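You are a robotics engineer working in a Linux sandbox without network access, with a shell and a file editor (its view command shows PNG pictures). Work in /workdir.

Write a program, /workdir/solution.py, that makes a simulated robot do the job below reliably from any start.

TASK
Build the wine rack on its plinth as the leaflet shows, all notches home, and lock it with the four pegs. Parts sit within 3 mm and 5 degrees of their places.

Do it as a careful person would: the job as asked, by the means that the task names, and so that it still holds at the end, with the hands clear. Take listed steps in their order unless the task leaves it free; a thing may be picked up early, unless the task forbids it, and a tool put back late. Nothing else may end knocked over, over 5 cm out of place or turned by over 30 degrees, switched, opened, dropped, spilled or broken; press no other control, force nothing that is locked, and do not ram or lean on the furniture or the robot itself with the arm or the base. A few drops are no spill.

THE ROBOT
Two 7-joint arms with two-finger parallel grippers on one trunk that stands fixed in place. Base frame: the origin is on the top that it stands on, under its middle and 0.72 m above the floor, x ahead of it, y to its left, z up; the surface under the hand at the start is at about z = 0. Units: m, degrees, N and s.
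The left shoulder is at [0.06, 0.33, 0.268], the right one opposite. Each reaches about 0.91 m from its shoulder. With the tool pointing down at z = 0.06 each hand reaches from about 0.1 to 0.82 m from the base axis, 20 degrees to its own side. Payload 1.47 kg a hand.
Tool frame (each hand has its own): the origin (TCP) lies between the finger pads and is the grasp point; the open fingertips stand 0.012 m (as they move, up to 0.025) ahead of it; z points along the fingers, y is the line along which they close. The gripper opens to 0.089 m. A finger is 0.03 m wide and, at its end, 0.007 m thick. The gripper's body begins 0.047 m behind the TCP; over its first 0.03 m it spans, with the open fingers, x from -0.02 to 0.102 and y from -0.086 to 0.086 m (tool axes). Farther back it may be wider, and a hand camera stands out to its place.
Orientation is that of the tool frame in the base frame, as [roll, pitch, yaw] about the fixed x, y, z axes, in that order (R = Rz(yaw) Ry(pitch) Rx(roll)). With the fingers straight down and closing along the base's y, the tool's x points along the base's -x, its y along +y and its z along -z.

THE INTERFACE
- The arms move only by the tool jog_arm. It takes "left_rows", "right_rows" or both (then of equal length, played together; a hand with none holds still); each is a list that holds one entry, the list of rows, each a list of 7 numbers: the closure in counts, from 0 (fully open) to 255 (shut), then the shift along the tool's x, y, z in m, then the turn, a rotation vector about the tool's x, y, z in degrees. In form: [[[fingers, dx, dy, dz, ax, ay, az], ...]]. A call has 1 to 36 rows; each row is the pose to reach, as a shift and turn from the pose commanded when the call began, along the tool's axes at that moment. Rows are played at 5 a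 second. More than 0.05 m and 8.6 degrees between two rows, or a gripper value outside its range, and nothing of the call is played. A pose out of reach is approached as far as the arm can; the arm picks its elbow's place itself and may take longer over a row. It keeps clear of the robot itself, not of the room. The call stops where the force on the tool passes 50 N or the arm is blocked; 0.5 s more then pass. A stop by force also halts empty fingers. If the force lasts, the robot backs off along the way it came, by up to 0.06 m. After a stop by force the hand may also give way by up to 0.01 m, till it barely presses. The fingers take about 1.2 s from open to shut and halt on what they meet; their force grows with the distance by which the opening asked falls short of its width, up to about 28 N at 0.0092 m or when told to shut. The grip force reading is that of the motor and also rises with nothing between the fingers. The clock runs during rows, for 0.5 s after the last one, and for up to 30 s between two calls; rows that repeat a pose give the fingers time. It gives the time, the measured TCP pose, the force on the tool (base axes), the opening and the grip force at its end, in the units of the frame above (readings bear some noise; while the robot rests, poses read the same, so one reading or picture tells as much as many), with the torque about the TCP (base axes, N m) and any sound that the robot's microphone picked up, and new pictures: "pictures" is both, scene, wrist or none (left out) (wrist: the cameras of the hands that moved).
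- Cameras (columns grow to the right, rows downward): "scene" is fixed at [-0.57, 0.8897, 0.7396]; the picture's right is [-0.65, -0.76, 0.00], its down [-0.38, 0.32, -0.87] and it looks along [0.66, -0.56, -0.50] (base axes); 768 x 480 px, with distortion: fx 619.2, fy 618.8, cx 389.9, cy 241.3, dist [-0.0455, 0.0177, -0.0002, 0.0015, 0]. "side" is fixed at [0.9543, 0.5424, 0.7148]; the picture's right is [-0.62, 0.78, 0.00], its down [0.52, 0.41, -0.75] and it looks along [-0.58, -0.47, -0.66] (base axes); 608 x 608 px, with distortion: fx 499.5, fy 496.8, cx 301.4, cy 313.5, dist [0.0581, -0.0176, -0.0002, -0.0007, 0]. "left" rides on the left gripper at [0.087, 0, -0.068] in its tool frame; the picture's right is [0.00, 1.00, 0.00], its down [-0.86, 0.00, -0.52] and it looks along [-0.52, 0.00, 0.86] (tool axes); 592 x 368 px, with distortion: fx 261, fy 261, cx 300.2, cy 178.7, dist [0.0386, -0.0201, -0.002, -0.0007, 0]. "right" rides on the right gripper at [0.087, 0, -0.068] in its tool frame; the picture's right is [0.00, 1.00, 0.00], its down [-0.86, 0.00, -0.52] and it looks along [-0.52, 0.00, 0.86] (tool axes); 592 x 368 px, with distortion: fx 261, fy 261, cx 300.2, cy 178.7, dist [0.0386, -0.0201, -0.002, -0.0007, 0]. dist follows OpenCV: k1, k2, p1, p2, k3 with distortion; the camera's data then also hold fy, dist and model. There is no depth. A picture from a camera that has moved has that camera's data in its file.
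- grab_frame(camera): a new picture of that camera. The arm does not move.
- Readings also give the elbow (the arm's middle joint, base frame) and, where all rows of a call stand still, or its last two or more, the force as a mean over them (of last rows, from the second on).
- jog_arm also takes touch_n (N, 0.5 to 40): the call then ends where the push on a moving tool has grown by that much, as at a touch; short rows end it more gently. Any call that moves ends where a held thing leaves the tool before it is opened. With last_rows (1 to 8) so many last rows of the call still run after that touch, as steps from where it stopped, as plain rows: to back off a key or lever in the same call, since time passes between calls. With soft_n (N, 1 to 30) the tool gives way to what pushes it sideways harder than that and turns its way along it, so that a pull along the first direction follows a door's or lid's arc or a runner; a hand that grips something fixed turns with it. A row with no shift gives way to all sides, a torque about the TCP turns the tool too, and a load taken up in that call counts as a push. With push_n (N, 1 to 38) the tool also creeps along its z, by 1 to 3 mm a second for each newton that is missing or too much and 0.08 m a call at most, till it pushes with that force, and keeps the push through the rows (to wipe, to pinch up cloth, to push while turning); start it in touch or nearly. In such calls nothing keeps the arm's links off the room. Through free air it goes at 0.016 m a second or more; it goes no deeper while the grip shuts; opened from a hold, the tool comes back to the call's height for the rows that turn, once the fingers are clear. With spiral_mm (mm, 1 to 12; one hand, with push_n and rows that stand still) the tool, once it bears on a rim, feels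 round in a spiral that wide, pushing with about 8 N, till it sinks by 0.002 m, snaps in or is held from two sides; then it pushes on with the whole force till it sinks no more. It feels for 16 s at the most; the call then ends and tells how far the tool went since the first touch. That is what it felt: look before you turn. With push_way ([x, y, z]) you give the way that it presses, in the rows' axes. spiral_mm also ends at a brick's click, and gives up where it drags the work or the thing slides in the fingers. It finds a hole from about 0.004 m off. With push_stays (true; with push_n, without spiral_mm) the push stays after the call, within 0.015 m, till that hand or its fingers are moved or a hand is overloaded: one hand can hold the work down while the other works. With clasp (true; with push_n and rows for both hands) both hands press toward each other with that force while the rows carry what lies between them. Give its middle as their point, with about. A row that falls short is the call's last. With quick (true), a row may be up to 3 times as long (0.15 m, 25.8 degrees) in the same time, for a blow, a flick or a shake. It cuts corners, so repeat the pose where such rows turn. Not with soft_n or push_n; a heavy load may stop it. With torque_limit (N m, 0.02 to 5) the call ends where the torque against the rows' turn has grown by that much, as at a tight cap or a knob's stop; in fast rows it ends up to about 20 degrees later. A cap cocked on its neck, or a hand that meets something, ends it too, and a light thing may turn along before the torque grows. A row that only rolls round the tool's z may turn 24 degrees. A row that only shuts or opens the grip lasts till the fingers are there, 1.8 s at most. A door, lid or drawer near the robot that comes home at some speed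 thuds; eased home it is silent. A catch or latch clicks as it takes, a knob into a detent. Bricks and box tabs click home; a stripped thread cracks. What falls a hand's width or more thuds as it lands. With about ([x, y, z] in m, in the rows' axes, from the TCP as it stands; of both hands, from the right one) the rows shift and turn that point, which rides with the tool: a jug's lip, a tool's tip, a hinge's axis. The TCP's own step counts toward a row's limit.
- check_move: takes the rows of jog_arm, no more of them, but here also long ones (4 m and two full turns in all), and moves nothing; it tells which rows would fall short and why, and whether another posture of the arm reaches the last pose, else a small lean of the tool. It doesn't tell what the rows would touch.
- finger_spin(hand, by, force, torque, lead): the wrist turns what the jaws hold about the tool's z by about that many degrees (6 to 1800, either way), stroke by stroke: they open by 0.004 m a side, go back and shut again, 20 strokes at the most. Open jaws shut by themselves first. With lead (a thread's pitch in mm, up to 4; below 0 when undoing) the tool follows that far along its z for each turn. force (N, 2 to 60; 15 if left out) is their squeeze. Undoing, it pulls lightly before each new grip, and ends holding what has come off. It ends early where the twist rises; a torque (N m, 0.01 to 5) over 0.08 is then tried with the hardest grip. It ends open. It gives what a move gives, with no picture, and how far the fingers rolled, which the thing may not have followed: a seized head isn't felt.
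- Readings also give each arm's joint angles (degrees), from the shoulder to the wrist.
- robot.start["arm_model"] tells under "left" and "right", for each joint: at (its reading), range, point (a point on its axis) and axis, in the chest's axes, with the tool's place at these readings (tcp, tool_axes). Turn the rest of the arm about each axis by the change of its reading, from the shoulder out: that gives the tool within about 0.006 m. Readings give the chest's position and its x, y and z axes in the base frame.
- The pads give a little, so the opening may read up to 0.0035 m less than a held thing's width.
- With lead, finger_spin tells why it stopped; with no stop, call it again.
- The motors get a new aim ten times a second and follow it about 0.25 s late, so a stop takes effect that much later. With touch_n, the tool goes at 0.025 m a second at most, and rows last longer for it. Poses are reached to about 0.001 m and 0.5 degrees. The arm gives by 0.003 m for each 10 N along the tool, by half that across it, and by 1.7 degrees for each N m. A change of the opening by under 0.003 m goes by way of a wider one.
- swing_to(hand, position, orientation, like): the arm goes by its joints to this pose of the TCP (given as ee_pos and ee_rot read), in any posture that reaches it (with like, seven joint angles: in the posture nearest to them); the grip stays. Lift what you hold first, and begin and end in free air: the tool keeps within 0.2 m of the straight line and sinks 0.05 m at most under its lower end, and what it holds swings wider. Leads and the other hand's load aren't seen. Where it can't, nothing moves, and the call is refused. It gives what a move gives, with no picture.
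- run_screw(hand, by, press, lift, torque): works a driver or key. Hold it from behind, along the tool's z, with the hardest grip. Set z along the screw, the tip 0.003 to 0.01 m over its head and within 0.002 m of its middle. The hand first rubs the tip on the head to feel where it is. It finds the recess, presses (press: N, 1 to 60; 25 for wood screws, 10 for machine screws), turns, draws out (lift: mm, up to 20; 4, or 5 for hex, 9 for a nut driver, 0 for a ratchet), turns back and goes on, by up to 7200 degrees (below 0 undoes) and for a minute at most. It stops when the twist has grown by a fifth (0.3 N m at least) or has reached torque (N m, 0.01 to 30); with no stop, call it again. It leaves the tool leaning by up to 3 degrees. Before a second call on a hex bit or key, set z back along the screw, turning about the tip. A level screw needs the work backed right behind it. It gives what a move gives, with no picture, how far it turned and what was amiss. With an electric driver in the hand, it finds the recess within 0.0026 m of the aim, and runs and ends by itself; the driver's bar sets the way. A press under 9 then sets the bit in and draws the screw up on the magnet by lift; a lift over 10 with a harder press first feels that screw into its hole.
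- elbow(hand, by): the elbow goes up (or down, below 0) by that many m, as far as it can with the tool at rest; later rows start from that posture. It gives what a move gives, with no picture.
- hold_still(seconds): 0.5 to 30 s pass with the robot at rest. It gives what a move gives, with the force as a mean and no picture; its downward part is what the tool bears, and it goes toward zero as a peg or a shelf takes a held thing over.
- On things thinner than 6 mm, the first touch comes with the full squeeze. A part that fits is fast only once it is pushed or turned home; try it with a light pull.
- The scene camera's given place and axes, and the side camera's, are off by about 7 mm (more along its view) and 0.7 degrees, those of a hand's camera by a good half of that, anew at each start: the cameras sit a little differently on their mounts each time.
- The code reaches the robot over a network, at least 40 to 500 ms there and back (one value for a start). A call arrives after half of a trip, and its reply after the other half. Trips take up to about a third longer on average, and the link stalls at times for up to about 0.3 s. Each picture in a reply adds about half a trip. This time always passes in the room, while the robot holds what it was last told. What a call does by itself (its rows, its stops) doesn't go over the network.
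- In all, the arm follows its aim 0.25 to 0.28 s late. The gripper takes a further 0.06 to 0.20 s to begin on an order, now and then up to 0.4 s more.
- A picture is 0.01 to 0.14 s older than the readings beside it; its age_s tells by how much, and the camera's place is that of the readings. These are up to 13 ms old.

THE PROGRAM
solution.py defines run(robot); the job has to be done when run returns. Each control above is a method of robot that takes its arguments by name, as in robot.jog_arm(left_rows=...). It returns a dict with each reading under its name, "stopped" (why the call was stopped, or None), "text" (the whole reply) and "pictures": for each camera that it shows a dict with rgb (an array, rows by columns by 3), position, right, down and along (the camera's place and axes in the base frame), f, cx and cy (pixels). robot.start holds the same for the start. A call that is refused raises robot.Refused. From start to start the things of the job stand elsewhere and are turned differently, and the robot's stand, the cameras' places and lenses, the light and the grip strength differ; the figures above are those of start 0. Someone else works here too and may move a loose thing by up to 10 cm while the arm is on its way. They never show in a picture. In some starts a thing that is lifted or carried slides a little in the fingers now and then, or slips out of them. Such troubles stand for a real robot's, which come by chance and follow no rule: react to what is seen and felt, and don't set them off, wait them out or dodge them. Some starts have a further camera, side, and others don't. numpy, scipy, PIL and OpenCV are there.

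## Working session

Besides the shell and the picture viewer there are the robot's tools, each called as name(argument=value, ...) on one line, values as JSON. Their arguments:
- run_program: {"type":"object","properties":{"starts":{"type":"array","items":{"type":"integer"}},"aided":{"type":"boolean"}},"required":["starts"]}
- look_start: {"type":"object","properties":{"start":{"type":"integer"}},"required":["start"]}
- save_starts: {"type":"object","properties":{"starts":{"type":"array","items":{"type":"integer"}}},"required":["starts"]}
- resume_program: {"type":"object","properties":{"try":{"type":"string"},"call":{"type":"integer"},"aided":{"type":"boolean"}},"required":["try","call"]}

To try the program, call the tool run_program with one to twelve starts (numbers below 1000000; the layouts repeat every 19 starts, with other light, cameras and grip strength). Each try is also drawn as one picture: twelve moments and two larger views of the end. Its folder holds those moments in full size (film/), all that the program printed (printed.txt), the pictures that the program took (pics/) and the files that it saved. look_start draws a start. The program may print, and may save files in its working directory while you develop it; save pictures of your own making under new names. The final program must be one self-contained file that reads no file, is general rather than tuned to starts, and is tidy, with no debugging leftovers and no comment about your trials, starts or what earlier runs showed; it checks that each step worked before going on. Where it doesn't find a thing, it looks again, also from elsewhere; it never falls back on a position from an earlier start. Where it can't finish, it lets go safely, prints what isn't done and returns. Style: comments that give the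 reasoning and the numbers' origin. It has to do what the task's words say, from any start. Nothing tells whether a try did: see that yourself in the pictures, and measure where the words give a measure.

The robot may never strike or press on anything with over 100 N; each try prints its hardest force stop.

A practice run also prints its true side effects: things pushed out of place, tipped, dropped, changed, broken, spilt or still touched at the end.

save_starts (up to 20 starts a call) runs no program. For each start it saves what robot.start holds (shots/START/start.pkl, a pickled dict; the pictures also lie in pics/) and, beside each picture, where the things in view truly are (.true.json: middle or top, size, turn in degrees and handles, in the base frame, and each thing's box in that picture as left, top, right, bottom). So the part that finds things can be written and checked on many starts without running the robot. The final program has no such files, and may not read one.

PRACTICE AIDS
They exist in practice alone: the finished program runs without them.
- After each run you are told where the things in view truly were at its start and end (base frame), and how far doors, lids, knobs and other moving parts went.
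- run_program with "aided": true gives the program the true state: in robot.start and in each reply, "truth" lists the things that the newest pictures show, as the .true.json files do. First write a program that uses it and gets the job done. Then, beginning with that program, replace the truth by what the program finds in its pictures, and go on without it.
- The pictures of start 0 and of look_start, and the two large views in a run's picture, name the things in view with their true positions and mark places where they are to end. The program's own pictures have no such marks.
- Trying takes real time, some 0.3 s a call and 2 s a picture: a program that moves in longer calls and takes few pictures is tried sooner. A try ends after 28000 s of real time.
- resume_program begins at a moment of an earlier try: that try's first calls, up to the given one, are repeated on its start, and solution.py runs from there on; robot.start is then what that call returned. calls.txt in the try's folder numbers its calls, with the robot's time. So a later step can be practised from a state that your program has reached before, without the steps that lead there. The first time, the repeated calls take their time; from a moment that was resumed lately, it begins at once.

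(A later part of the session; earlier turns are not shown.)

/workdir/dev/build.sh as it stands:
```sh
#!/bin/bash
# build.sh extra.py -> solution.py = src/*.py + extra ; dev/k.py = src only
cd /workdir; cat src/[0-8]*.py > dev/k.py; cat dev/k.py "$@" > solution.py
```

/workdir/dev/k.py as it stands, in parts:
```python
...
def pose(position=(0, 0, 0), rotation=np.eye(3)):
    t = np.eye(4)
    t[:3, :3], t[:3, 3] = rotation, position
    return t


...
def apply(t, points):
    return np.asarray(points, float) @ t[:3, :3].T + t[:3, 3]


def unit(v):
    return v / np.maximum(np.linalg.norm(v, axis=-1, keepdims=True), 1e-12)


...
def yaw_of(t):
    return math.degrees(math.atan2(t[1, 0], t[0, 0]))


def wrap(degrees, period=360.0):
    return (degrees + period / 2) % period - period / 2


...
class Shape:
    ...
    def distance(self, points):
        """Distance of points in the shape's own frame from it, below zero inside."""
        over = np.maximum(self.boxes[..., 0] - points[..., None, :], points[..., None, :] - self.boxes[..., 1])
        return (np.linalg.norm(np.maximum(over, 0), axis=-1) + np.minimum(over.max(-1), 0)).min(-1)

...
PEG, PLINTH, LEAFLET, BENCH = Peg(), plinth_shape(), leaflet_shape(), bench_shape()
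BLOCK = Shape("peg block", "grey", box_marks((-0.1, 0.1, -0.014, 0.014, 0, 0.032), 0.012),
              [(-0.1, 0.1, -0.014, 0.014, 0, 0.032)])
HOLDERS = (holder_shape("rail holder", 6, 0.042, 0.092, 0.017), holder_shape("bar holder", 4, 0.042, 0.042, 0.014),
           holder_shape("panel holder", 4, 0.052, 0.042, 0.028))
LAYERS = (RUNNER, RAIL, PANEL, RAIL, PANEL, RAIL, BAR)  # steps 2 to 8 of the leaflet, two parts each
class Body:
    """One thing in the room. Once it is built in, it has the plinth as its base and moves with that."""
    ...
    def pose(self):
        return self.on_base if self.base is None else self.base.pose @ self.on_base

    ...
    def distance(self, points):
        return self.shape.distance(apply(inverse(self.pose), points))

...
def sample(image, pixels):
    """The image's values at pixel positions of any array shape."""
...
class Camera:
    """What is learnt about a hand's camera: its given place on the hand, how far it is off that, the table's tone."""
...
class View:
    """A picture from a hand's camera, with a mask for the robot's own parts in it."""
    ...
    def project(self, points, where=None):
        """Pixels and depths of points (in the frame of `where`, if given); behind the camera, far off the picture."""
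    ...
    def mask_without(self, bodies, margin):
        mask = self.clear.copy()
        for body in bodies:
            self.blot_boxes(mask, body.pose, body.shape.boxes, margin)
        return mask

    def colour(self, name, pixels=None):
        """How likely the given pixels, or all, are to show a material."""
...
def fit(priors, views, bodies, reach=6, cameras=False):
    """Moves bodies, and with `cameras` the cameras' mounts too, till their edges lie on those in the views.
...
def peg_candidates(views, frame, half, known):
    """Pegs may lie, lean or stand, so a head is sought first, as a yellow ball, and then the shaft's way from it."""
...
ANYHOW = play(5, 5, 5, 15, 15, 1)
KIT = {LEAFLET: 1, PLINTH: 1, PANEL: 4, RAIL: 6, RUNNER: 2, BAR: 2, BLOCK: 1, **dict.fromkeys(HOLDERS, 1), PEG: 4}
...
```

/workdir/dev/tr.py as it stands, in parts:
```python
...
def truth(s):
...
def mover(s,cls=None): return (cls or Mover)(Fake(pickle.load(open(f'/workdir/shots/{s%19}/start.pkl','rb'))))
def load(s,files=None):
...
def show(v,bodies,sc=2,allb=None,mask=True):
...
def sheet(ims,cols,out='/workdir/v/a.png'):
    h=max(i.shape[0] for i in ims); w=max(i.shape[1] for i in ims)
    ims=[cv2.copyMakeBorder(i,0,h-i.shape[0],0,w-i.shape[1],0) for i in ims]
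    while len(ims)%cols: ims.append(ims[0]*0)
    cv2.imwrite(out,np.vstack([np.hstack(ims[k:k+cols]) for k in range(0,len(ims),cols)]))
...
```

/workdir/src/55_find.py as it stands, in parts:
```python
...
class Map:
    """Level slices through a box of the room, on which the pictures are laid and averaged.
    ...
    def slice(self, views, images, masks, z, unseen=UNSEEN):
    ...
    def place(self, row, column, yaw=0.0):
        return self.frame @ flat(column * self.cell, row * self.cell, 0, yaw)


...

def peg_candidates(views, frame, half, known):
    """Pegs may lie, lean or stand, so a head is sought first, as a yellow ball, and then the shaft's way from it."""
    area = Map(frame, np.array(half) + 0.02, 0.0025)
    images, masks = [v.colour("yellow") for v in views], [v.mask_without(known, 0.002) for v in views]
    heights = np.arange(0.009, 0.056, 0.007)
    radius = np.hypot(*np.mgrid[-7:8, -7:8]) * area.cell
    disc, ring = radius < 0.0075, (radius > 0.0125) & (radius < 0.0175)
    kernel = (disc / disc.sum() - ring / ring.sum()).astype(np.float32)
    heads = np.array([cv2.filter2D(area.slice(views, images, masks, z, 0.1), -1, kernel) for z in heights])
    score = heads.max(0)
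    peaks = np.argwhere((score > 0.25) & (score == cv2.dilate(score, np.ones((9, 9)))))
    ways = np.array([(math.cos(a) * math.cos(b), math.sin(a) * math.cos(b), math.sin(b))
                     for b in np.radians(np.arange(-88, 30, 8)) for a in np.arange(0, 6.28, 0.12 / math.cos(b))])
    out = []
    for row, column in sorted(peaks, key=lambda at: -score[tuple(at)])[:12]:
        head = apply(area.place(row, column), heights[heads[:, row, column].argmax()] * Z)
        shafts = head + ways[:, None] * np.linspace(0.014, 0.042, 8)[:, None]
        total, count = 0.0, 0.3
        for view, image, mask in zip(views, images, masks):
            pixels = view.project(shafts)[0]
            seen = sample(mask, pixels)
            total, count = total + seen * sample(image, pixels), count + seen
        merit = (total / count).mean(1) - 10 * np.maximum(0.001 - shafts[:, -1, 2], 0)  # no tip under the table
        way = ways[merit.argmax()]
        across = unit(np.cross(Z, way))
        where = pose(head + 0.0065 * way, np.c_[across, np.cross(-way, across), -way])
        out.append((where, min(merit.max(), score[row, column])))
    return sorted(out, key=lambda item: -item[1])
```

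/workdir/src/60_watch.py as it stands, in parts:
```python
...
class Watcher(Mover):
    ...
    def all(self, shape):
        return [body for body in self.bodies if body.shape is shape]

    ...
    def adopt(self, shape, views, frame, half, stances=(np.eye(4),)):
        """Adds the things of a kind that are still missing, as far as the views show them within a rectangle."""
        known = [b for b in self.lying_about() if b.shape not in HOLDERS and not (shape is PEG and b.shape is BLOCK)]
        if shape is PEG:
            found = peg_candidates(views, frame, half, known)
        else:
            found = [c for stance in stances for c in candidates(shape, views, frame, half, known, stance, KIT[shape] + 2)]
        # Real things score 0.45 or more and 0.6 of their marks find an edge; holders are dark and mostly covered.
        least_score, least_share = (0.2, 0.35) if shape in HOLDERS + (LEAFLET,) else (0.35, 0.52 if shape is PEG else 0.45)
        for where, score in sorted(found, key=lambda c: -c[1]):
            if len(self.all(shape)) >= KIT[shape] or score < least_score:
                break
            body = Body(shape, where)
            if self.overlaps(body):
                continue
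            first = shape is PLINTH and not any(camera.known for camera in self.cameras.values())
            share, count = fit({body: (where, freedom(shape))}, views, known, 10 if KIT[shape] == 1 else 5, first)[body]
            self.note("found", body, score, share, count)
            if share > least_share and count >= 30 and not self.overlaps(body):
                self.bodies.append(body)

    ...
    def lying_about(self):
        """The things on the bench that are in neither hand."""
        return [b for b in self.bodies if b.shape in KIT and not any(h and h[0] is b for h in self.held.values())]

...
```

```bash
cd /workdir; mkdir -p dev/lay; cat > dev/chk_survey.py <<'E'
import sys,glob; sys.path.insert(0,'dev')
from tr import *
import shutil,collections
for s in range(19):
    d=glob.glob(f'runs/00[89]_start{s}')[0]; B=pickle.load(open(d+'/bodies.pkl','rb')); shutil.copy(d+'/bodies.pkl',f'dev/lay/{s}.pkl')
    c=collections.Counter(n for n,_ in B); miss=[(sh.name,n-c[sh.name]) for sh,n in KIT.items() if c[sh.name]!=n]
    errs=[]
    for t in truth(s):
        if t.shape in LAYERS+(PLINTH,):
            best=min(((np.linalg.norm(apply(T,t.shape.middle)-t.middle),abs(wrap(yaw_of(T)-yaw_of(t.pose),180))) for n,T in B if n==t.shape.name))
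            errs.append(best)
    e=np.array(errs); print(s,miss,'err max %.1f med %.1f mm, yaw %.1f'%(e[:,0].max()*1e3,np.median(e[:,0])*1e3,e[:,1].max()), [l.strip() for l in open(d+'/log.txt') if 'TROUBLE' in l][:3])
    print('    pegs',[ '(%.0f %.0f %.0f t%.0f)'%(*T[:3,3]*1e3,np.degrees(np.arccos(T[2,2]))) for n,T in B if n=='peg'])
E
python dev/chk_survey.py; grep found runs/009_start11/log.txt | tail -22
```

```text
0 [] err max 1.0 med 0.6 mm, yaw 0.4 []
    pegs ['(165 -52 10 t82)', '(172 74 10 t82)', '(162 -187 8 t85)', '(92 190 8 t82)']
1 [('panel holder', 1)] err max 1.9 med 1.4 mm, yaw 0.5 []
    pegs ['(403 1 12 t78)', '(535 -19 10 t82)', '(787 63 9 t83)', '(586 472 13 t43)']
2 [] err max 1.8 med 0.7 mm, yaw 0.2 []
    pegs ['(273 -203 9 t82)', '(141 -165 8 t84)', '(202 15 10 t82)', '(152 74 9 t84)']
3 [('panel holder', 1)] err max 1.3 med 0.5 mm, yaw 0.5 []
    pegs ['(193 18 8 t87)', '(343 -26 9 t82)', '(132 142 10 t82)', '(48 -70 10 t83)']
4 [] err max 0.9 med 0.6 mm, yaw 0.4 []
    pegs ['(219 -371 16 t81)', '(474 160 9 t82)', '(121 -167 9 t86)', '(170 68 10 t83)']
5 [('panel holder', 1)] err max 1.3 med 0.5 mm, yaw 0.3 []
    pegs ['(201 -10 8 t83)', '(546 -2 8 t81)', '(25 434 11 t79)', '(52 209 10 t80)']
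6 [] err max 1.6 med 0.9 mm, yaw 0.6 []
    pegs ['(741 411 10 t94)', '(749 281 10 t84)', '(884 252 9 t87)', '(878 143 6 t90)']
7 [] err max 1.5 med 0.8 mm, yaw 0.6 []
    pegs ['(677 283 9 t85)', '(792 -192 8 t83)', '(693 380 8 t86)', '(780 -13 7 t86)']
8 [('panel holder', 1)] err max 1.4 med 1.0 mm, yaw 0.2 []
    pegs ['(396 78 9 t83)', '(369 191 9 t84)', '(752 202 9 t86)', '(784 90 9 t82)']
9 [('panel holder', 1)] err max 1.5 med 0.9 mm, yaw 0.4 []
    pegs ['(727 68 8 t85)', '(631 83 8 t86)', '(654 283 9 t83)', '(559 285 10 t81)']
10 [] err max 1.4 med 0.5 mm, yaw 0.5 []
    pegs ['(342 -294 9 t84)', '(275 -325 10 t83)', '(145 198 8 t83)', '(115 -147 8 t86)']
11 [('peg', 1)] err max 1.3 med 0.9 mm, yaw 0.5 []
    pegs ['(625 -23 10 t83)', '(872 332 8 t88)', '(567 527 9 t94)']
12 [] err max 1.7 med 1.3 mm, yaw 0.8 []
    pegs ['(365 232 8 t82)', '(702 165 37 t27)', '(742 280 8 t83)', '(805 321 9 t84)']
13 [] err max 1.7 med 0.9 mm, yaw 0.5 []
    pegs ['(198 314 9 t82)', '(120 -12 8 t79)', '(149 219 9 t83)', '(214 76 45 t3)']
14 [] err max 1.4 med 0.7 mm, yaw 0.4 []
    pegs ['(551 -58 10 t82)', '(733 59 9 t82)', '(747 -99 8 t86)', '(669 10 9 t83)']
15 [('panel holder', 1)] err max 1.2 med 0.6 mm, yaw 0.5 []
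    pegs ['(582 -25 8 t82)', '(126 -111 8 t85)', '(192 -302 8 t82)', '(104 -7 9 t85)']
16 [('panel holder', 1)] err max 1.7 med 0.9 mm, yaw 0.3 []
    pegs ['(671 57 39 t18)', '(358 162 8 t85)', '(839 43 10 t81)', '(708 269 8 t84)']
17 [('panel holder', 1)] err max 1.7 med 1.0 mm, yaw 0.4 []
    pegs ['(109 -185 9 t84)', '(114 39 10 t82)', '(174 -325 9 t82)', '(49 -69 10 t83)']
18 [] err max 1.4 med 0.8 mm, yaw 0.5 []
    pegs ['(688 -7 9 t83)', '(693 -74 8 t85)', '(789 -187 10 t82)', '(860 -121 9 t81)']
  58.3 #34 found plinth at (0.427, 0.157, 0.010) 0.645 0.758 1042
  58.3 #34 found side panel at (0.431, 0.387, 0.059) 0.682 0.669 1101
  58.3 #34 found side panel at (0.431, 0.544, 0.059) 0.661 0.593 681
  58.3 #34 found side panel at (0.431, 0.438, 0.059) 0.580 0.620 1035
  58.3 #34 found side panel at (0.431, 0.490, 0.059) 0.543 0.583 892
  58.3 #34 found rail at (0.467, -0.240, 0.028) 0.836 0.735 1485
  58.3 #34 found rail at (0.413, -0.303, 0.022) 0.825 0.723 1147
  58.3 #34 found rail at (0.551, -0.240, 0.028) 0.724 0.725 1675
  58.3 #34 found rail at (0.676, -0.240, 0.028) 0.714 0.702 1422
  58.3 #34 found rail at (0.635, -0.240, 0.028) 0.653 0.709 1658
  58.3 #34 found rail at (0.855, -0.195, 0.023) 0.640 0.732 1194
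  58.3 #34 found runner at (0.642, 0.465, 0.021) 0.712 0.679 596
  58.3 #34 found runner at (0.684, 0.465, 0.021) 0.701 0.659 590
  58.3 #34 found top bar at (0.777, 0.265, 0.017) 0.588 0.739 528
  58.3 #34 found top bar at (0.422, 0.645, 0.016) 0.538 0.737 401
  58.3 #34 found peg block at (0.686, 0.150, 0.016) 0.683 0.813 407
  58.3 #34 found rail holder at (0.572, -0.240, 0.009) 0.606 0.574 1060
  58.3 #34 found bar holder at (0.621, 0.464, 0.006) 0.692 0.592 689
  58.3 #34 found peg at (0.625, -0.011, 0.009) 0.800 0.736 340
  58.3 #34 found peg at (0.860, 0.328, 0.007) 0.768 0.747 185
  58.3 #34 found peg at (0.562, 0.515, 0.009) 0.665 0.740 215
 102.9 #51 found panel holder at (0.431, 0.464, 0.013) 0.444 0.539 533
```

```bash
cd /workdir; ls runs/009_start11/pics | head -8; head -30 runs/009_start11/calls.txt; cat >> dev/tr.py <<'E'
SHAPES={s.name:s for s in list(KIT)+[BENCH]}
def lay(s): return [Body(SHAPES[n],T) for n,T in pickle.load(open(f'/workdir/dev/lay/{s%19}.pkl','rb'))]
def loadview(d,n,cams=None):
    import os
    x=pickle.load(open(f'{d}/views/{n:03d}.pkl','rb')); v=View.__new__(View); v.__dict__.update(x)
    f=sorted(glob.glob(f'{d}/pics/{n:03d}_{v.hand}.*g'))[0]; v.rgb=cv2.imread(f)[...,::-1].copy()
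    v.smooth=cv2.GaussianBlur(v.rgb.astype(np.uint16)*256,(0,0),0.7); v._cells=None
    v.clear=np.unpackbits(x['clear'])[:v.rgb.shape[0]*v.rgb.shape[1]].reshape(v.rgb.shape[:2])
    if cams is not None and v.hand in cams: v.camera=cams[v.hand]
    else:
        v.camera=Camera(); v.camera.error,v.camera.table,m=x['cam']; v.camera.given=[m]; v.camera.known=True
        if cams is not None: cams[v.hand]=v.camera
    v.B=[Body(SHAPES[n_],T) for n_,T in x['bodies']]
    return v
def loadrun(d,ns=None):
    cams={}; ns=ns or sorted(int(f[-7:-4]) if f[-8]=='/' else int(f[-8:-4]) for f in glob.glob(d+'/views/*.pkl'))
    return [loadview(d,n,cams) for n in ns[::-1]][::-1]
def crop(v,p,half=40,sc=4,bodies=(),allb=None):
    im=show(v,bodies,sc,allb,mask=False); c=v.project(np.array([p]))[0][0]*sc
    im=cv2.getRectSubPix(im,(2*half*sc,2*half*sc),tuple(map(float,c))); cv2.putText(im,'#%s'%getattr(v,'n',''),(4,14),0,0.5,(0,255,255),1); return im
E
rm -f v/a.png; python - <<'E'
import sys; sys.path.insert(0,'dev')
from tr import *
ims=[]
for s,p in ((1,(.586,.472,.013)),(11,(.715,.122,.007)),(12,(.702,.165,.037)),(13,(.214,.076,.045)),(16,(.671,.057,.039))):
    d=glob.glob(f'runs/00[89]_start{s}')[0]; V=loadrun(d); p=np.array(p); B=lay(s)
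    ok=[v for v in V if sample(v.clear,v.project(p[None])[0])[0]>0]; ok.sort(key=lambda v:np.linalg.norm(v.eye-p))
    for v in ok[:5]: ims.append(crop(v,p,36,4,[b for b in B if b.shape is PEG],B))
    while len(ims)%5: ims.append(ims[-1]*0)
sheet(ims,5)
E
```

```text
000_left.json
000_left.png
000_right.json
000_right.png
000_scene.json
000_scene.png
000_side.json
000_side.png
1 1.5 s jog_arm
2 2.8 s jog_arm
3 4.2 s swing_to
4 4.4 s grab_frame
5 7.2 s swing_to
6 7.4 s grab_frame
7 10.3 s swing_to
8 10.5 s grab_frame
9 13.3 s swing_to
10 13.6 s grab_frame
11 15.3 s swing_to
12 15.5 s grab_frame
13 18.3 s swing_to
14 18.5 s grab_frame
15 21.3 s swing_to
16 21.5 s grab_frame
17 24.3 s swing_to
18 24.6 s grab_frame
19 29.9 s swing_to
20 30.1 s grab_frame
21 34.3 s swing_to
22 34.5 s grab_frame
23 38.8 s swing_to
24 39.0 s grab_frame
25 42.3 s swing_to
26 42.5 s grab_frame
27 44.8 s swing_to
28 45.1 s grab_frame
29 49.2 s swing_to
30 49.5 s grab_frameTraceback (most recent call last):
  File "<stdin>", line 5, in <module>
  File "/workdir/dev/tr.py", line 106, in loadrun
    return [loadview(d,n,cams) for n in ns[::-1]][::-1]
            ~~~~~~~~^^^^^^^^^^
  File "/workdir/dev/tr.py", line 95, in loadview
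    f=sorted(glob.glob(f'{d}/pics/{n:03d}_{v.hand}.*g'))[0]; v.rgb=cv2.imread(f)[...,::-1].copy()
      ~~~~~~~~~~~~~~~~~~~~~~~~~~~~~~~~~~~~~~~~~~~~~~~~~~^^^
IndexError: list index out of range
```

```bash
cd /workdir; ls runs/009_start11/pics | tr '\n' ' '; ls runs/009_start11/views | tr '\n' ' '; cat runs/009_start11/pics/001_*.json
```

```text
000_left.json 000_left.png 000_right.json 000_right.png 000_scene.json 000_scene.png 000_side.json 000_side.png 004_left.json 004_left.png 007_left.json 007_left.png 009_left.json 009_left.png 012_left.json 012_left.png 014_right.json 014_right.png 016_right.json 016_right.png 019_right.json 019_right.png 022_right.json 022_right.png 025_right.json 025_right.png 027_right.json 027_right.png 030_right.json 030_right.png 032_right.json 032_right.png 035_left.json 035_left.png 037_left.json 037_left.png 040_left.json 040_left.png 042_left.json 042_left.png 045_right.json 045_right.png 048_right.json 048_right.png 052_left.json 052_left.png 054_left.json 054_left.png 057_left.json 057_left.png 059_left.json 059_left.png 062_left.json 062_left.png 064_left.json 064_left.png 067_right.json 067_right.png 069_right.json 069_right.png 072_right.json 072_right.png 074_right.json 074_right.png 077_left.json 077_left.png 079_left.json 079_left.png 082_left.json 082_left.png 084_left.json 084_left.png 089_left.json 089_left.png 092_left.json 092_left.png 094_left.json 094_left.png 098_right.json 098_right.png 101_right.json 101_right.png 104_right.json 104_right.png 004.pkl 006.pkl 008.pkl 010.pkl 012.pkl 014.pkl 016.pkl 018.pkl 020.pkl 022.pkl 024.pkl 026.pkl 028.pkl 030.pkl 032.pkl 034.pkl 036.pkl 038.pkl 041.pkl 043.pkl 045.pkl 047.pkl 049.pkl 051.pkl 053.pkl 055.pkl 057.pkl 059.pkl 061.pkl 063.pkl 065.pkl 067.pkl 071.pkl 073.pkl 075.pkl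 078.pkl 081.pkl 083.pkl cat: 'runs/009_start11/pics/001_*.json': No such file or directory
```

```bash
cd /workdir; df -h . | tail -1; python - <<'E'
import re
s=open('dev/tr.py').read()
s=s.replace("f=sorted(glob.glob(f'{d}/pics/{n:03d}_{v.hand}.*g'))[0];","f=pic_files(d)[n];")
s=s.replace("def loadview(","""import functools,os
@functools.lru_cache
def pic_files(d):
    ns=sorted(int(os.path.basename(f)[:-4]) for f in glob.glob(d+'/views/*.pkl'))
    fs=sorted((f for f in glob.glob(d+'/pics/*.png') if not os.path.basename(f).startswith('000')),key=lambda f:int(os.path.basename(f).split('_')[0]))
    return dict(zip(ns[::-1],fs[::-1]))
def loadview(""")
s=s.replace("ns or sorted(int(f[-7:-4]) if f[-8]=='/' else int(f[-8:-4]) for f in glob.glob(d+'/views/*.pkl'))","ns or sorted(pic_files(d))")
open('dev/tr.py','w').write(s)
E
rm -f v/a.png; python - <<'E'
import sys; sys.path.insert(0,'dev')
from tr import *
ims=[]
for s,p in ((1,(.586,.472,.013)),(11,(.715,.122,.007)),(12,(.702,.165,.037)),(13,(.214,.076,.045)),(16,(.671,.057,.039))):
    d=glob.glob(f'runs/00[89]_start{s}')[0]; V=loadrun(d); p=np.array(p); B=lay(s)
    ok=[v for v in V if sample(v.clear,v.project(p[None])[0])[0]>0]; ok.sort(key=lambda v:np.linalg.norm(v.eye-p))
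    for v in ok[:5]: ims.append(crop(v,p,36,4,[b for b in B if b.shape is PEG],B))
    while len(ims)%5: ims.append(ims[-1]*0)
sheet(ims,5)
E
```

```text
/dev/vda        252G  2.1G   80G   3% /
```

View /workdir/v/a.png

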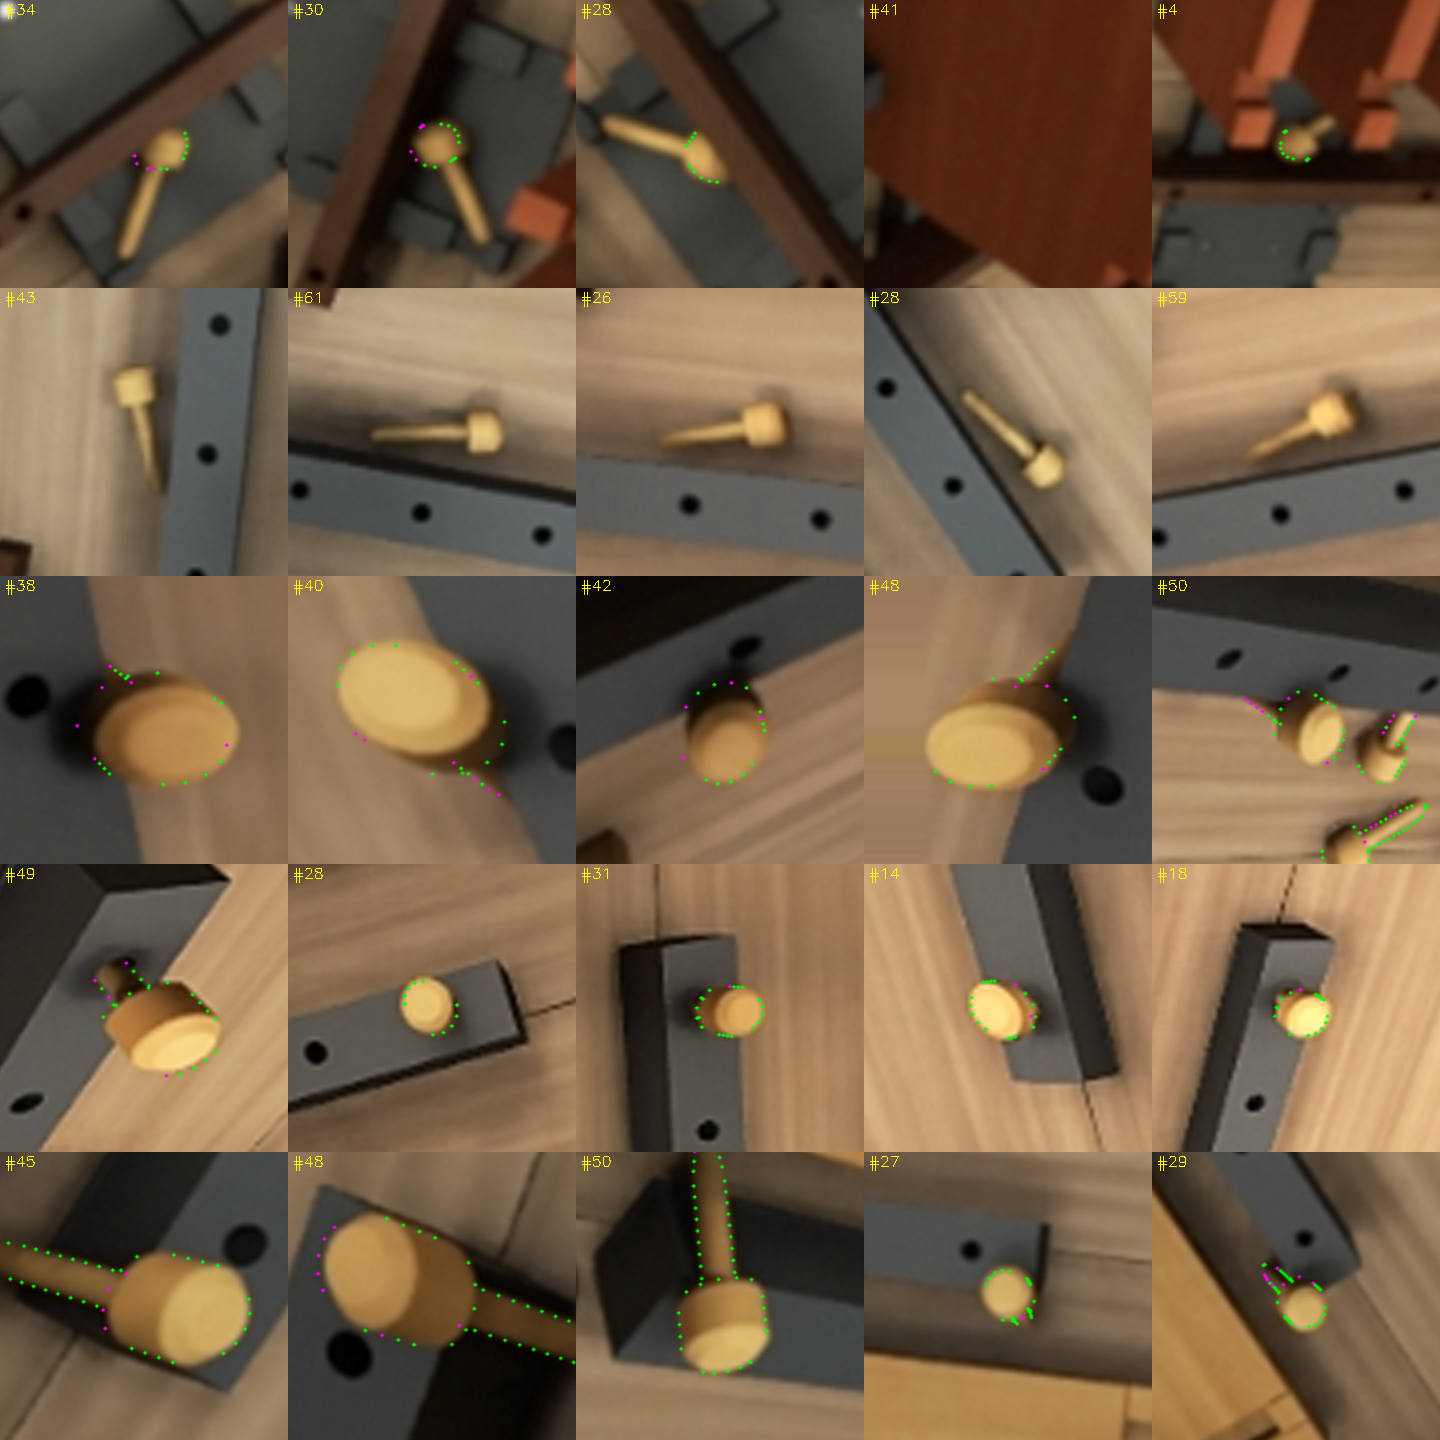

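```bash
cd /workdir; cat > dev/chk_pegs.py <<'E'
import sys; sys.path.insert(0,'dev')
from tr import *
import time
for s in map(int,sys.argv[1:]):
    d=glob.glob(f'runs/00[89]_start{s}')[0]; V=loadrun(d)[:16]; B=lay(s)
    known=[b for b in B if b.shape in KIT and b.shape not in HOLDERS+(BLOCK,PEG)]
    t=time.time(); C=peg_candidates(V,B[0].pose,(0.65,0.39),known); print(s,'%.1fs'%(time.time()-t))
    for T,sc in C[:6]:
        b=Body(PEG,T); r=fit({b:(T,ANYHOW)},V,known,5)[b]
        print('   %.2f'%sc,(T[:3,3]*1e3).round(),'t%.0f'%np.degrees(np.arccos(T[2,2])),'->',(b.pose[:3,3]*1e3).round(),'t%.0f'%np.degrees(np.arccos(b.pose[2,2])),'%.2f %d'%r)
E
python dev/chk_pegs.py 1 11; rm -f v/a.png; python - <<'E'
import sys; sys.path.insert(0,'dev')
from tr import *
ims=[]
for s,p in ((1,(.586,.472,.013)),(11,(.715,.122,.007))):
    d=glob.glob(f'runs/00[89]_start{s}')[0]; V=loadrun(d)[:16]; p=np.array(p); B=lay(s)
    known=[b for b in B if b.shape in KIT and b.shape not in HOLDERS+(BLOCK,PEG)]
    ok=[v for v in V if sample(v.clear,v.project(p[None])[0])[0]>0]; ok.sort(key=lambda v:np.linalg.norm(v.eye-p))
    for mode in (0,1):
      for v in ok[:7]:
        if mode: v.rgb=np.dstack([(v.colour('yellow')*255).astype(np.uint8)]*2+[(1-v.mask_without(known,0.002))*200])
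        ims.append(crop(v,p,25,4))
      while len(ims)%7: ims.append(ims[-1]*0)
sheet(ims,7)
E
```

```text
1 1.3s
   0.83 [401.  -1.   8.] t82 -> [402.   1.  12.] t79 0.68 409
   0.80 [535. -19.   8.] t82 -> [535. -19.  11.] t81 0.71 341
   0.71 [787.  61.   8.] t82 -> [787.  63.   9.] t83 0.65 258
   0.63 [793.  43.  10.] t98 -> [797.  43.   7.] t99 0.47 250
   0.59 [580. 473.  12.] t50 -> [585. 473.  12.] t47 0.60 80
   0.59 [387. -17.   9.] t90 -> [384. -17.   7.] t99 0.49 407
11 1.1s
   0.80 [626. -22.   8.] t82 -> [625. -23.  10.] t83 0.73 341
   0.76 [867. 330.  14.] t74 -> [872. 331.   7.] t89 0.75 186
   0.68 [568. 528.   9.] t90 -> [567. 527.   8.] t94 0.74 214
   0.57 [624.  -3.   9.] t90 -> [626.   1.  11.] t80 0.49 337
   0.52 [847. 324.  10.] t98 -> [849. 323.  10.] t90 0.48 188
   0.31 [724. 104.  11.] t34 -> [725. 103.   5.] t37 0.36 209
```

View /workdir/v/a.png

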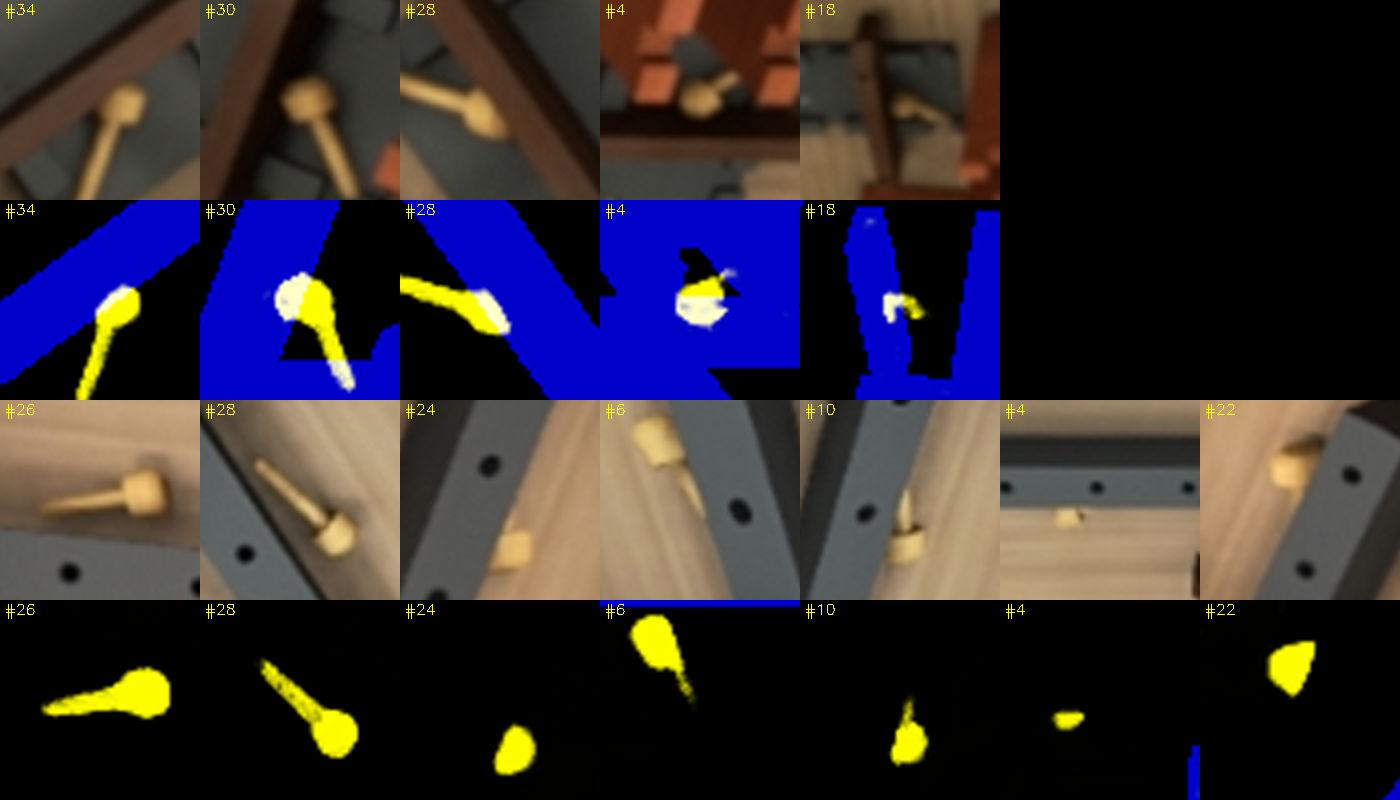

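```bash
cd /workdir; python - <<'E'
s=open('src/55_find.py').read()
i=s.index('def peg_candidates')
s=s[:i]+'''def peg_candidates(views, frame, half, known):
    """Pegs may lie, lean or stand, so a head is sought first, as a yellow ball, and then the shaft's way from it."""
    area = Map(frame, np.array(half) + 0.02, 0.0025)
    images, masks = [v.colour("yellow") for v in views], []
    for view, image in zip(views, images):  # yellow in front of a thing of another colour counts, the rest may be hidden
        alike = view.mask_without([b for b in known if b.shape.colour == "yellow"], 0.002)
        masks.append(alike & (view.mask_without([b for b in known if b.shape not in HOLDERS], 0) | (image > 0.5)))
    heights = np.arange(0.009, 0.056, 0.007)
    radius = np.hypot(*np.mgrid[-7:8, -7:8]) * area.cell
    disc, ring = radius < 0.0075, (radius > 0.0125) & (radius < 0.0175)
    kernel = (disc / disc.sum() - ring / ring.sum()).astype(np.float32)
    heads = np.array([cv2.filter2D(area.slice(views, images, masks, z, 0.1), -1, kernel) for z in heights])
    score = heads.max(0)
    peaks = np.argwhere((score > 0.25) & (score == cv2.dilate(score, np.ones((9, 9)))))
    ways = np.array([(math.cos(a) * math.cos(b), math.sin(a) * math.cos(b), math.sin(b))
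                     for b in np.radians(np.arange(-88, 30, 8)) for a in np.arange(0, 6.28, 0.12 / math.cos(b))])
    out = []
    for row, column in sorted(peaks, key=lambda at: -score[tuple(at)])[:16]:
        head = apply(area.place(row, column), heights[heads[:, row, column].argmax()] * Z)
        shafts = head + ways[:, None] * np.linspace(0.014, 0.042, 8)[:, None]
        total, count = 0.0, 0.6
        for view, image, mask in zip(views, images, masks):
            pixels, (middle, depth) = view.project(shafts)[0], view.project(head[None])
            seen = sample(mask, pixels) * (np.linalg.norm(pixels - middle, axis=-1) > 0.011 * view.focal[0] / depth)
            total, count = total + seen * sample(image, pixels), count + seen
        merit = (total / count).mean(1) - 20 * np.maximum(-0.002 - shafts[:, -1, 2], 0)  # no tip under the table
        for body in known:
            if body.distance(head[None])[0] < 0.045:
                inside = body.distance(shafts).min(1) < -0.003
                standing = (ways[:, 2] < -0.99) * (body.shape is BLOCK)  # in a hole of the block, with its shaft unseen
                merit = np.where(inside, 0.6 * standing, merit)
        way = ways[merit.argmax()]
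        across = unit(np.cross(Z, way))
        where = pose(head + 0.0065 * way, np.c_[across, np.cross(-way, across), -way])
        out.append((where, min(merit.max(), score[row, column])))
    return sorted(out, key=lambda item: -item[1])
'''
open('src/55_find.py','w').write(s)
s=open('src/60_watch.py').read()
s=s.replace('''        known = [b for b in self.lying_about() if b.shape not in HOLDERS and not (shape is PEG and b.shape is BLOCK)]
''','''        known = [b for b in self.lying_about() if shape is PEG or b.shape not in HOLDERS]
''')
open('src/60_watch.py','w').write(s)
s=open('dev/chk_pegs.py').read()
s=s.replace("b.shape not in HOLDERS+(BLOCK,PEG)","b.shape is not PEG").replace("C[:6]","[c for c in C[:7] if c[1]>0.3]")
open('dev/chk_pegs.py','w').write(s)
E
dev/build.sh; python dev/chk_pegs.py 0 1 2 4 6 7 11 12 13 16 17
```

```text
0 1.8s
   0.80 [163. -51.   8.] t82 -> [164. -52.   9.] t83 0.69 377
   0.79 [170.  74.   8.] t82 -> [172.  74.  11.] t82 0.66 241
   0.75 [ 163. -187.    8.] t82 -> [ 162. -187.    9.] t86 0.73 226
   0.72 [ 93. 190.   8.] t82 -> [ 93. 190.   8.] t84 0.73 178
   0.62 [ 88. 170.   9.] t90 -> [ 88. 166.  12.] t76 0.52 193
   0.62 [542. 360.  30.] t90 -> [540. 361.  28.] t89 0.57 151
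   0.60 [543. 365.  39.] t106 -> [544. 366.  30.] t110 0.44 260
1 1.7s
   0.83 [401.  -1.   8.] t82 -> [402.   1.  12.] t79 0.68 409
   0.80 [535. -19.   8.] t82 -> [535. -19.  11.] t81 0.71 341
   0.71 [787.  61.   8.] t82 -> [787.  63.   9.] t83 0.65 258
   0.63 [793.  43.  10.] t98 -> [797.  43.   7.] t99 0.47 250
   0.59 [387. -17.   9.] t90 -> [384. -17.   7.] t99 0.49 407
   0.58 [583. 471.  15.] t74 -> [579. 473.  17.] t81 0.68 184
   0.56 [520.  -3.   9.] t90 -> [518.   1.  10.] t89 0.48 349
2 1.6s
   0.80 [ 273. -203.    8.] t82 -> [ 273. -203.    9.] t83 0.72 411
   0.78 [ 141. -163.    8.] t82 -> [ 141. -165.    8.] t86 0.74 250
   0.78 [201.  15.   8.] t82 -> [202.  16.  11.] t81 0.70 325
   0.77 [152.  75.   8.] t82 -> [152.  74.   8.] t86 0.75 254
   0.56 [ 267. -183.    9.] t90 -> [ 263. -180.   10.] t88 0.51 416
   0.55 [503. 285.  42.] t74 -> [504. 288.  33.] t73 0.54 199
   0.54 [162.  95.   8.] t82 -> [159.  97.  10.] t87 0.49 256
4 1.8s
   0.78 [474. 158.   8.] t82 -> [474. 160.   9.] t83 0.72 259
   0.77 [ 216. -368.   14.] t74 -> [ 219. -371.   16.] t81 0.75 327
   0.73 [ 122. -166.   13.] t66 -> [ 121. -166.    9.] t83 0.74 179
   0.71 [168.  71.   7.] t74 -> [170.  69.  11.] t81 0.66 141
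   0.62 [537. 398.  54.] t114 -> [537. 399.  49.] t110 0.43 229
   0.55 [151.  65.  10.] t98 -> [146.  66.   9.] t86 0.49 132
   0.55 [ 208. -354.   11.] t106 -> [ 205. -350.    9.] t112 0.58 276
6 1.6s
   0.76 [740. 410.   9.] t90 -> [741. 411.  10.] t95 0.67 198
   0.74 [883. 251.   8.] t82 -> [883. 252.   9.] t87 0.65 236
   0.74 [750. 278.   7.] t74 -> [749. 281.  10.] t83 0.65 279
   0.73 [879. 142.   8.] t82 -> [878. 143.   6.] t90 0.71 323
   0.56 [ 496. -269.   30.] t90 -> [ 493. -271.   23.] t94 0.66 26
   0.54 [ 497. -273.   46.] t114 -> [ 494. -271.   41.] t124 0.37 322
   0.52 [864. 251.   8.] t82 -> [859. 252.  10.] t77 0.45 245
7 1.5s
   0.80 [676. 284.   8.] t82 -> [677. 283.   9.] t84 0.65 286
   0.75 [ 792. -194.    8.] t82 -> [ 792. -192.    8.] t83 0.65 299
   0.75 [692. 378.  14.] t74 -> [693. 379.   8.] t86 0.75 202
   0.73 [780. -13.   8.] t82 -> [779. -13.   7.] t86 0.69 313
   0.63 [774. -35.   8.] t82 -> [777. -38.   7.] t90 0.49 302
   0.59 [678. 365.   9.] t90 -> [675. 363.   9.] t87 0.49 197
   0.57 [ 155. -460.   12.] t114 -> [ 155. -460.   12.] t114 0.00 0
11 1.8s
   0.80 [626. -22.   8.] t82 -> [625. -23.  10.] t83 0.73 341
   0.75 [867. 330.  14.] t74 -> [872. 331.   7.] t89 0.75 186
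   0.65 [568. 528.  10.] t98 -> [567. 527.   8.] t95 0.73 211
   0.64 [719. 110.  14.] t66 -> [719. 109.   8.] t81 0.63 163
   0.57 [624.  -3.   9.] t90 -> [626.   1.  11.] t80 0.49 337
   0.55 [ 345. -305.   10.] t90 -> [ 345. -305.   10.] t90 0.00 0
   0.55 [ 150. -425.   19.] t106 -> [ 150. -425.   19.] t106 0.00 0
12 1.7s
   0.80 [365. 230.   8.] t82 -> [365. 232.   8.] t85 0.69 332
   0.80 [742. 280.   7.] t74 -> [742. 280.   7.] t87 0.72 263
   0.73 [806. 321.   7.] t74 -> [805. 320.   8.] t84 0.69 217
   0.63 [701. 164.  38.] t26 -> [702. 165.  37.] t29 0.70 168
   0.57 [793. 339.   7.] t74 -> [792. 342.  10.] t69 0.46 220
   0.54 [ 375. -269.   40.] t50 -> [ 372. -275.   32.] t61 0.48 171
   0.53 [ 374. -271.   53.] t106 -> [ 371. -273.   45.] t120 0.38 395
13 1.6s
   0.73 [198. 314.   8.] t82 -> [198. 313.   8.] t84 0.68 303
   0.72 [121. -12.   8.] t82 -> [119. -12.   6.] t82 0.67 219
   0.71 [148. 219.   8.] t82 -> [149. 219.   8.] t85 0.71 329
   0.60 [214.  76.  44.] t2 -> [215.  76.  46.] t1 0.75 135
   0.56 [104. -23.  10.] t106 -> [101. -26.   4.] t108 0.50 226
   0.53 [180. 319.   9.] t90 -> [175. 320.   9.] t84 0.46 309
   0.51 [706. 725.  40.] t106 -> [706. 725.  40.] t106 0.00 0
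16 1.7s
   0.81 [359. 162.   8.] t82 -> [357. 161.   9.] t83 0.69 424
   0.78 [706. 270.   7.] t74 -> [707. 269.   9.] t85 0.66 268
   0.75 [672.  56.  38.] t10 -> [671.  57.  38.] t19 0.72 275
   0.71 [839.  43.   7.] t74 -> [839.  43.  10.] t81 0.67 214
   0.55 [ 363. -216.   54.] t114 -> [ 361. -215.   47.] t124 0.35 438
   0.54 [ 363. -210.   40.] t114 -> [ 359. -214.   33.] t126 0.34 335
   0.53 [377. 165.   7.] t74 -> [380. 167.   9.] t74 0.44 450
17 1.7s
   0.79 [ 109. -185.    8.] t82 -> [ 109. -185.    9.] t85 0.71 256
   0.79 [113.  38.   8.] t82 -> [114.  39.  11.] t83 0.66 239
   0.75 [ 50. -71.   8.] t82 -> [ 49. -69.  10.] t83 0.71 167
   0.73 [ 173. -325.   14.] t66 -> [ 173. -325.   10.] t81 0.64 306
   0.64 [517. 165.  46.] t114 -> [520. 163.  33.] t120 0.33 230
   0.60 [ 109. -163.    9.] t90 -> [ 106. -160.    7.] t96 0.53 246
   0.53 [ 51. -91.   7.] t74 -> [ 45. -94.   7.] t66 0.39 179
```

```bash
cd /workdir; python - <<'E'
s=open('src/55_find.py').read()
s=s.replace('''[b for b in known if b.shape.colour == "yellow"], 0.002)''','''[b for b in known if b.shape.colour == "yellow" or b.shape is LEAFLET], 0.002)''')
s=s.replace('''        shafts = head + ways[:, None]''','''        if any(body.distance(head[None])[0] < 0.002 for body in known):
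            continue
        shafts = head + ways[:, None]''')
open('src/55_find.py','w').write(s)
s=open('src/60_watch.py').read()
s=s.replace("0.52 if shape is PEG","0.58 if shape is PEG")
open('src/60_watch.py','w').write(s)
E
dev/build.sh; python - <<'E'
import sys; sys.path.insert(0,'dev')
from tr import *
# refresh the pegs and add missing holders in the stored layouts
for s in range(19):
    d=glob.glob(f'runs/00[89]_start{s}')[0]; V=loadrun(d); B=lay(s)
    w=mover(s,Watcher); w.bodies=[b for b in B if b.shape is not PEG]; w.bench=B[0]
    for v in V: w.cameras[v.hand]=v.camera
    n=[]; w.note=lambda *a: n.append('%.2f/%.2f'%(a[2],a[3]))
    w.adopt(PEG,V[:22],w.bench.pose,(0.65,0.39))
    print(s,len(w.all(PEG)),n, end=' ')
    if not w.all(HOLDERS[2]):
        n.clear(); w.adopt(HOLDERS[2],V[:22],w.bench.pose,(0.65,0.39)); print('holder',len(w.all(HOLDERS[2])),n,end='')
    if not w.all(HOLDERS[2]): w.bodies.append(truth(s)[-1])
    print()
    pickle.dump([(b.shape.name,b.pose) for b in w.bodies],open(f'dev/lay/{s}.pkl','wb'))
E
```

```text
0 4 ['0.80/0.68', '0.77/0.68', '0.75/0.65', '0.71/0.66'] 
1 4 ['0.83/0.67', '0.80/0.71', '0.71/0.65', '0.58/0.68'] holder 0 []
2 4 ['0.82/0.69', '0.77/0.69', '0.75/0.68', '0.73/0.73'] 
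3 4 ['0.81/0.69', '0.80/0.73', '0.77/0.73', '0.74/0.70'] holder 0 []
4 4 ['0.77/0.68', '0.77/0.75', '0.73/0.74', '0.70/0.61'] 
5 4 ['0.81/0.69', '0.79/0.65', '0.78/0.72', '0.71/0.68'] holder 0 []
6 4 ['0.76/0.67', '0.75/0.64', '0.73/0.66', '0.73/0.71'] 
7 4 ['0.76/0.64', '0.75/0.65', '0.74/0.75', '0.73/0.68'] 
8 4 ['0.84/0.69', '0.79/0.73', '0.76/0.67', '0.75/0.67'] holder 0 []
9 4 ['0.81/0.72', '0.79/0.75', '0.75/0.69', '0.74/0.72'] holder 0 []
10 4 ['0.78/0.66', '0.75/0.73', '0.74/0.74', '0.74/0.73'] 
11 4 ['0.81/0.74', '0.77/0.72', '0.69/0.73', '0.64/0.63'] 
12 4 ['0.78/0.68', '0.78/0.69', '0.70/0.66', '0.59/0.67'] 
13 3 ['0.75/0.67', '0.72/0.66', '0.70/0.70', '0.56/0.50', '0.41/0.12', '0.37/0.32'] 
14 4 ['0.83/0.73', '0.81/0.71', '0.79/0.71', '0.74/0.73'] 
15 4 ['0.79/0.66', '0.78/0.69', '0.76/0.68', '0.75/0.72'] holder 0 []
16 4 ['0.79/0.67', '0.79/0.61', '0.71/0.67', '0.68/0.74'] holder 0 []
17 4 ['0.79/0.71', '0.79/0.66', '0.76/0.61', '0.75/0.71'] holder 0 []
18 4 ['0.78/0.73', '0.76/0.73', '0.76/0.69', '0.70/0.73'] 
```

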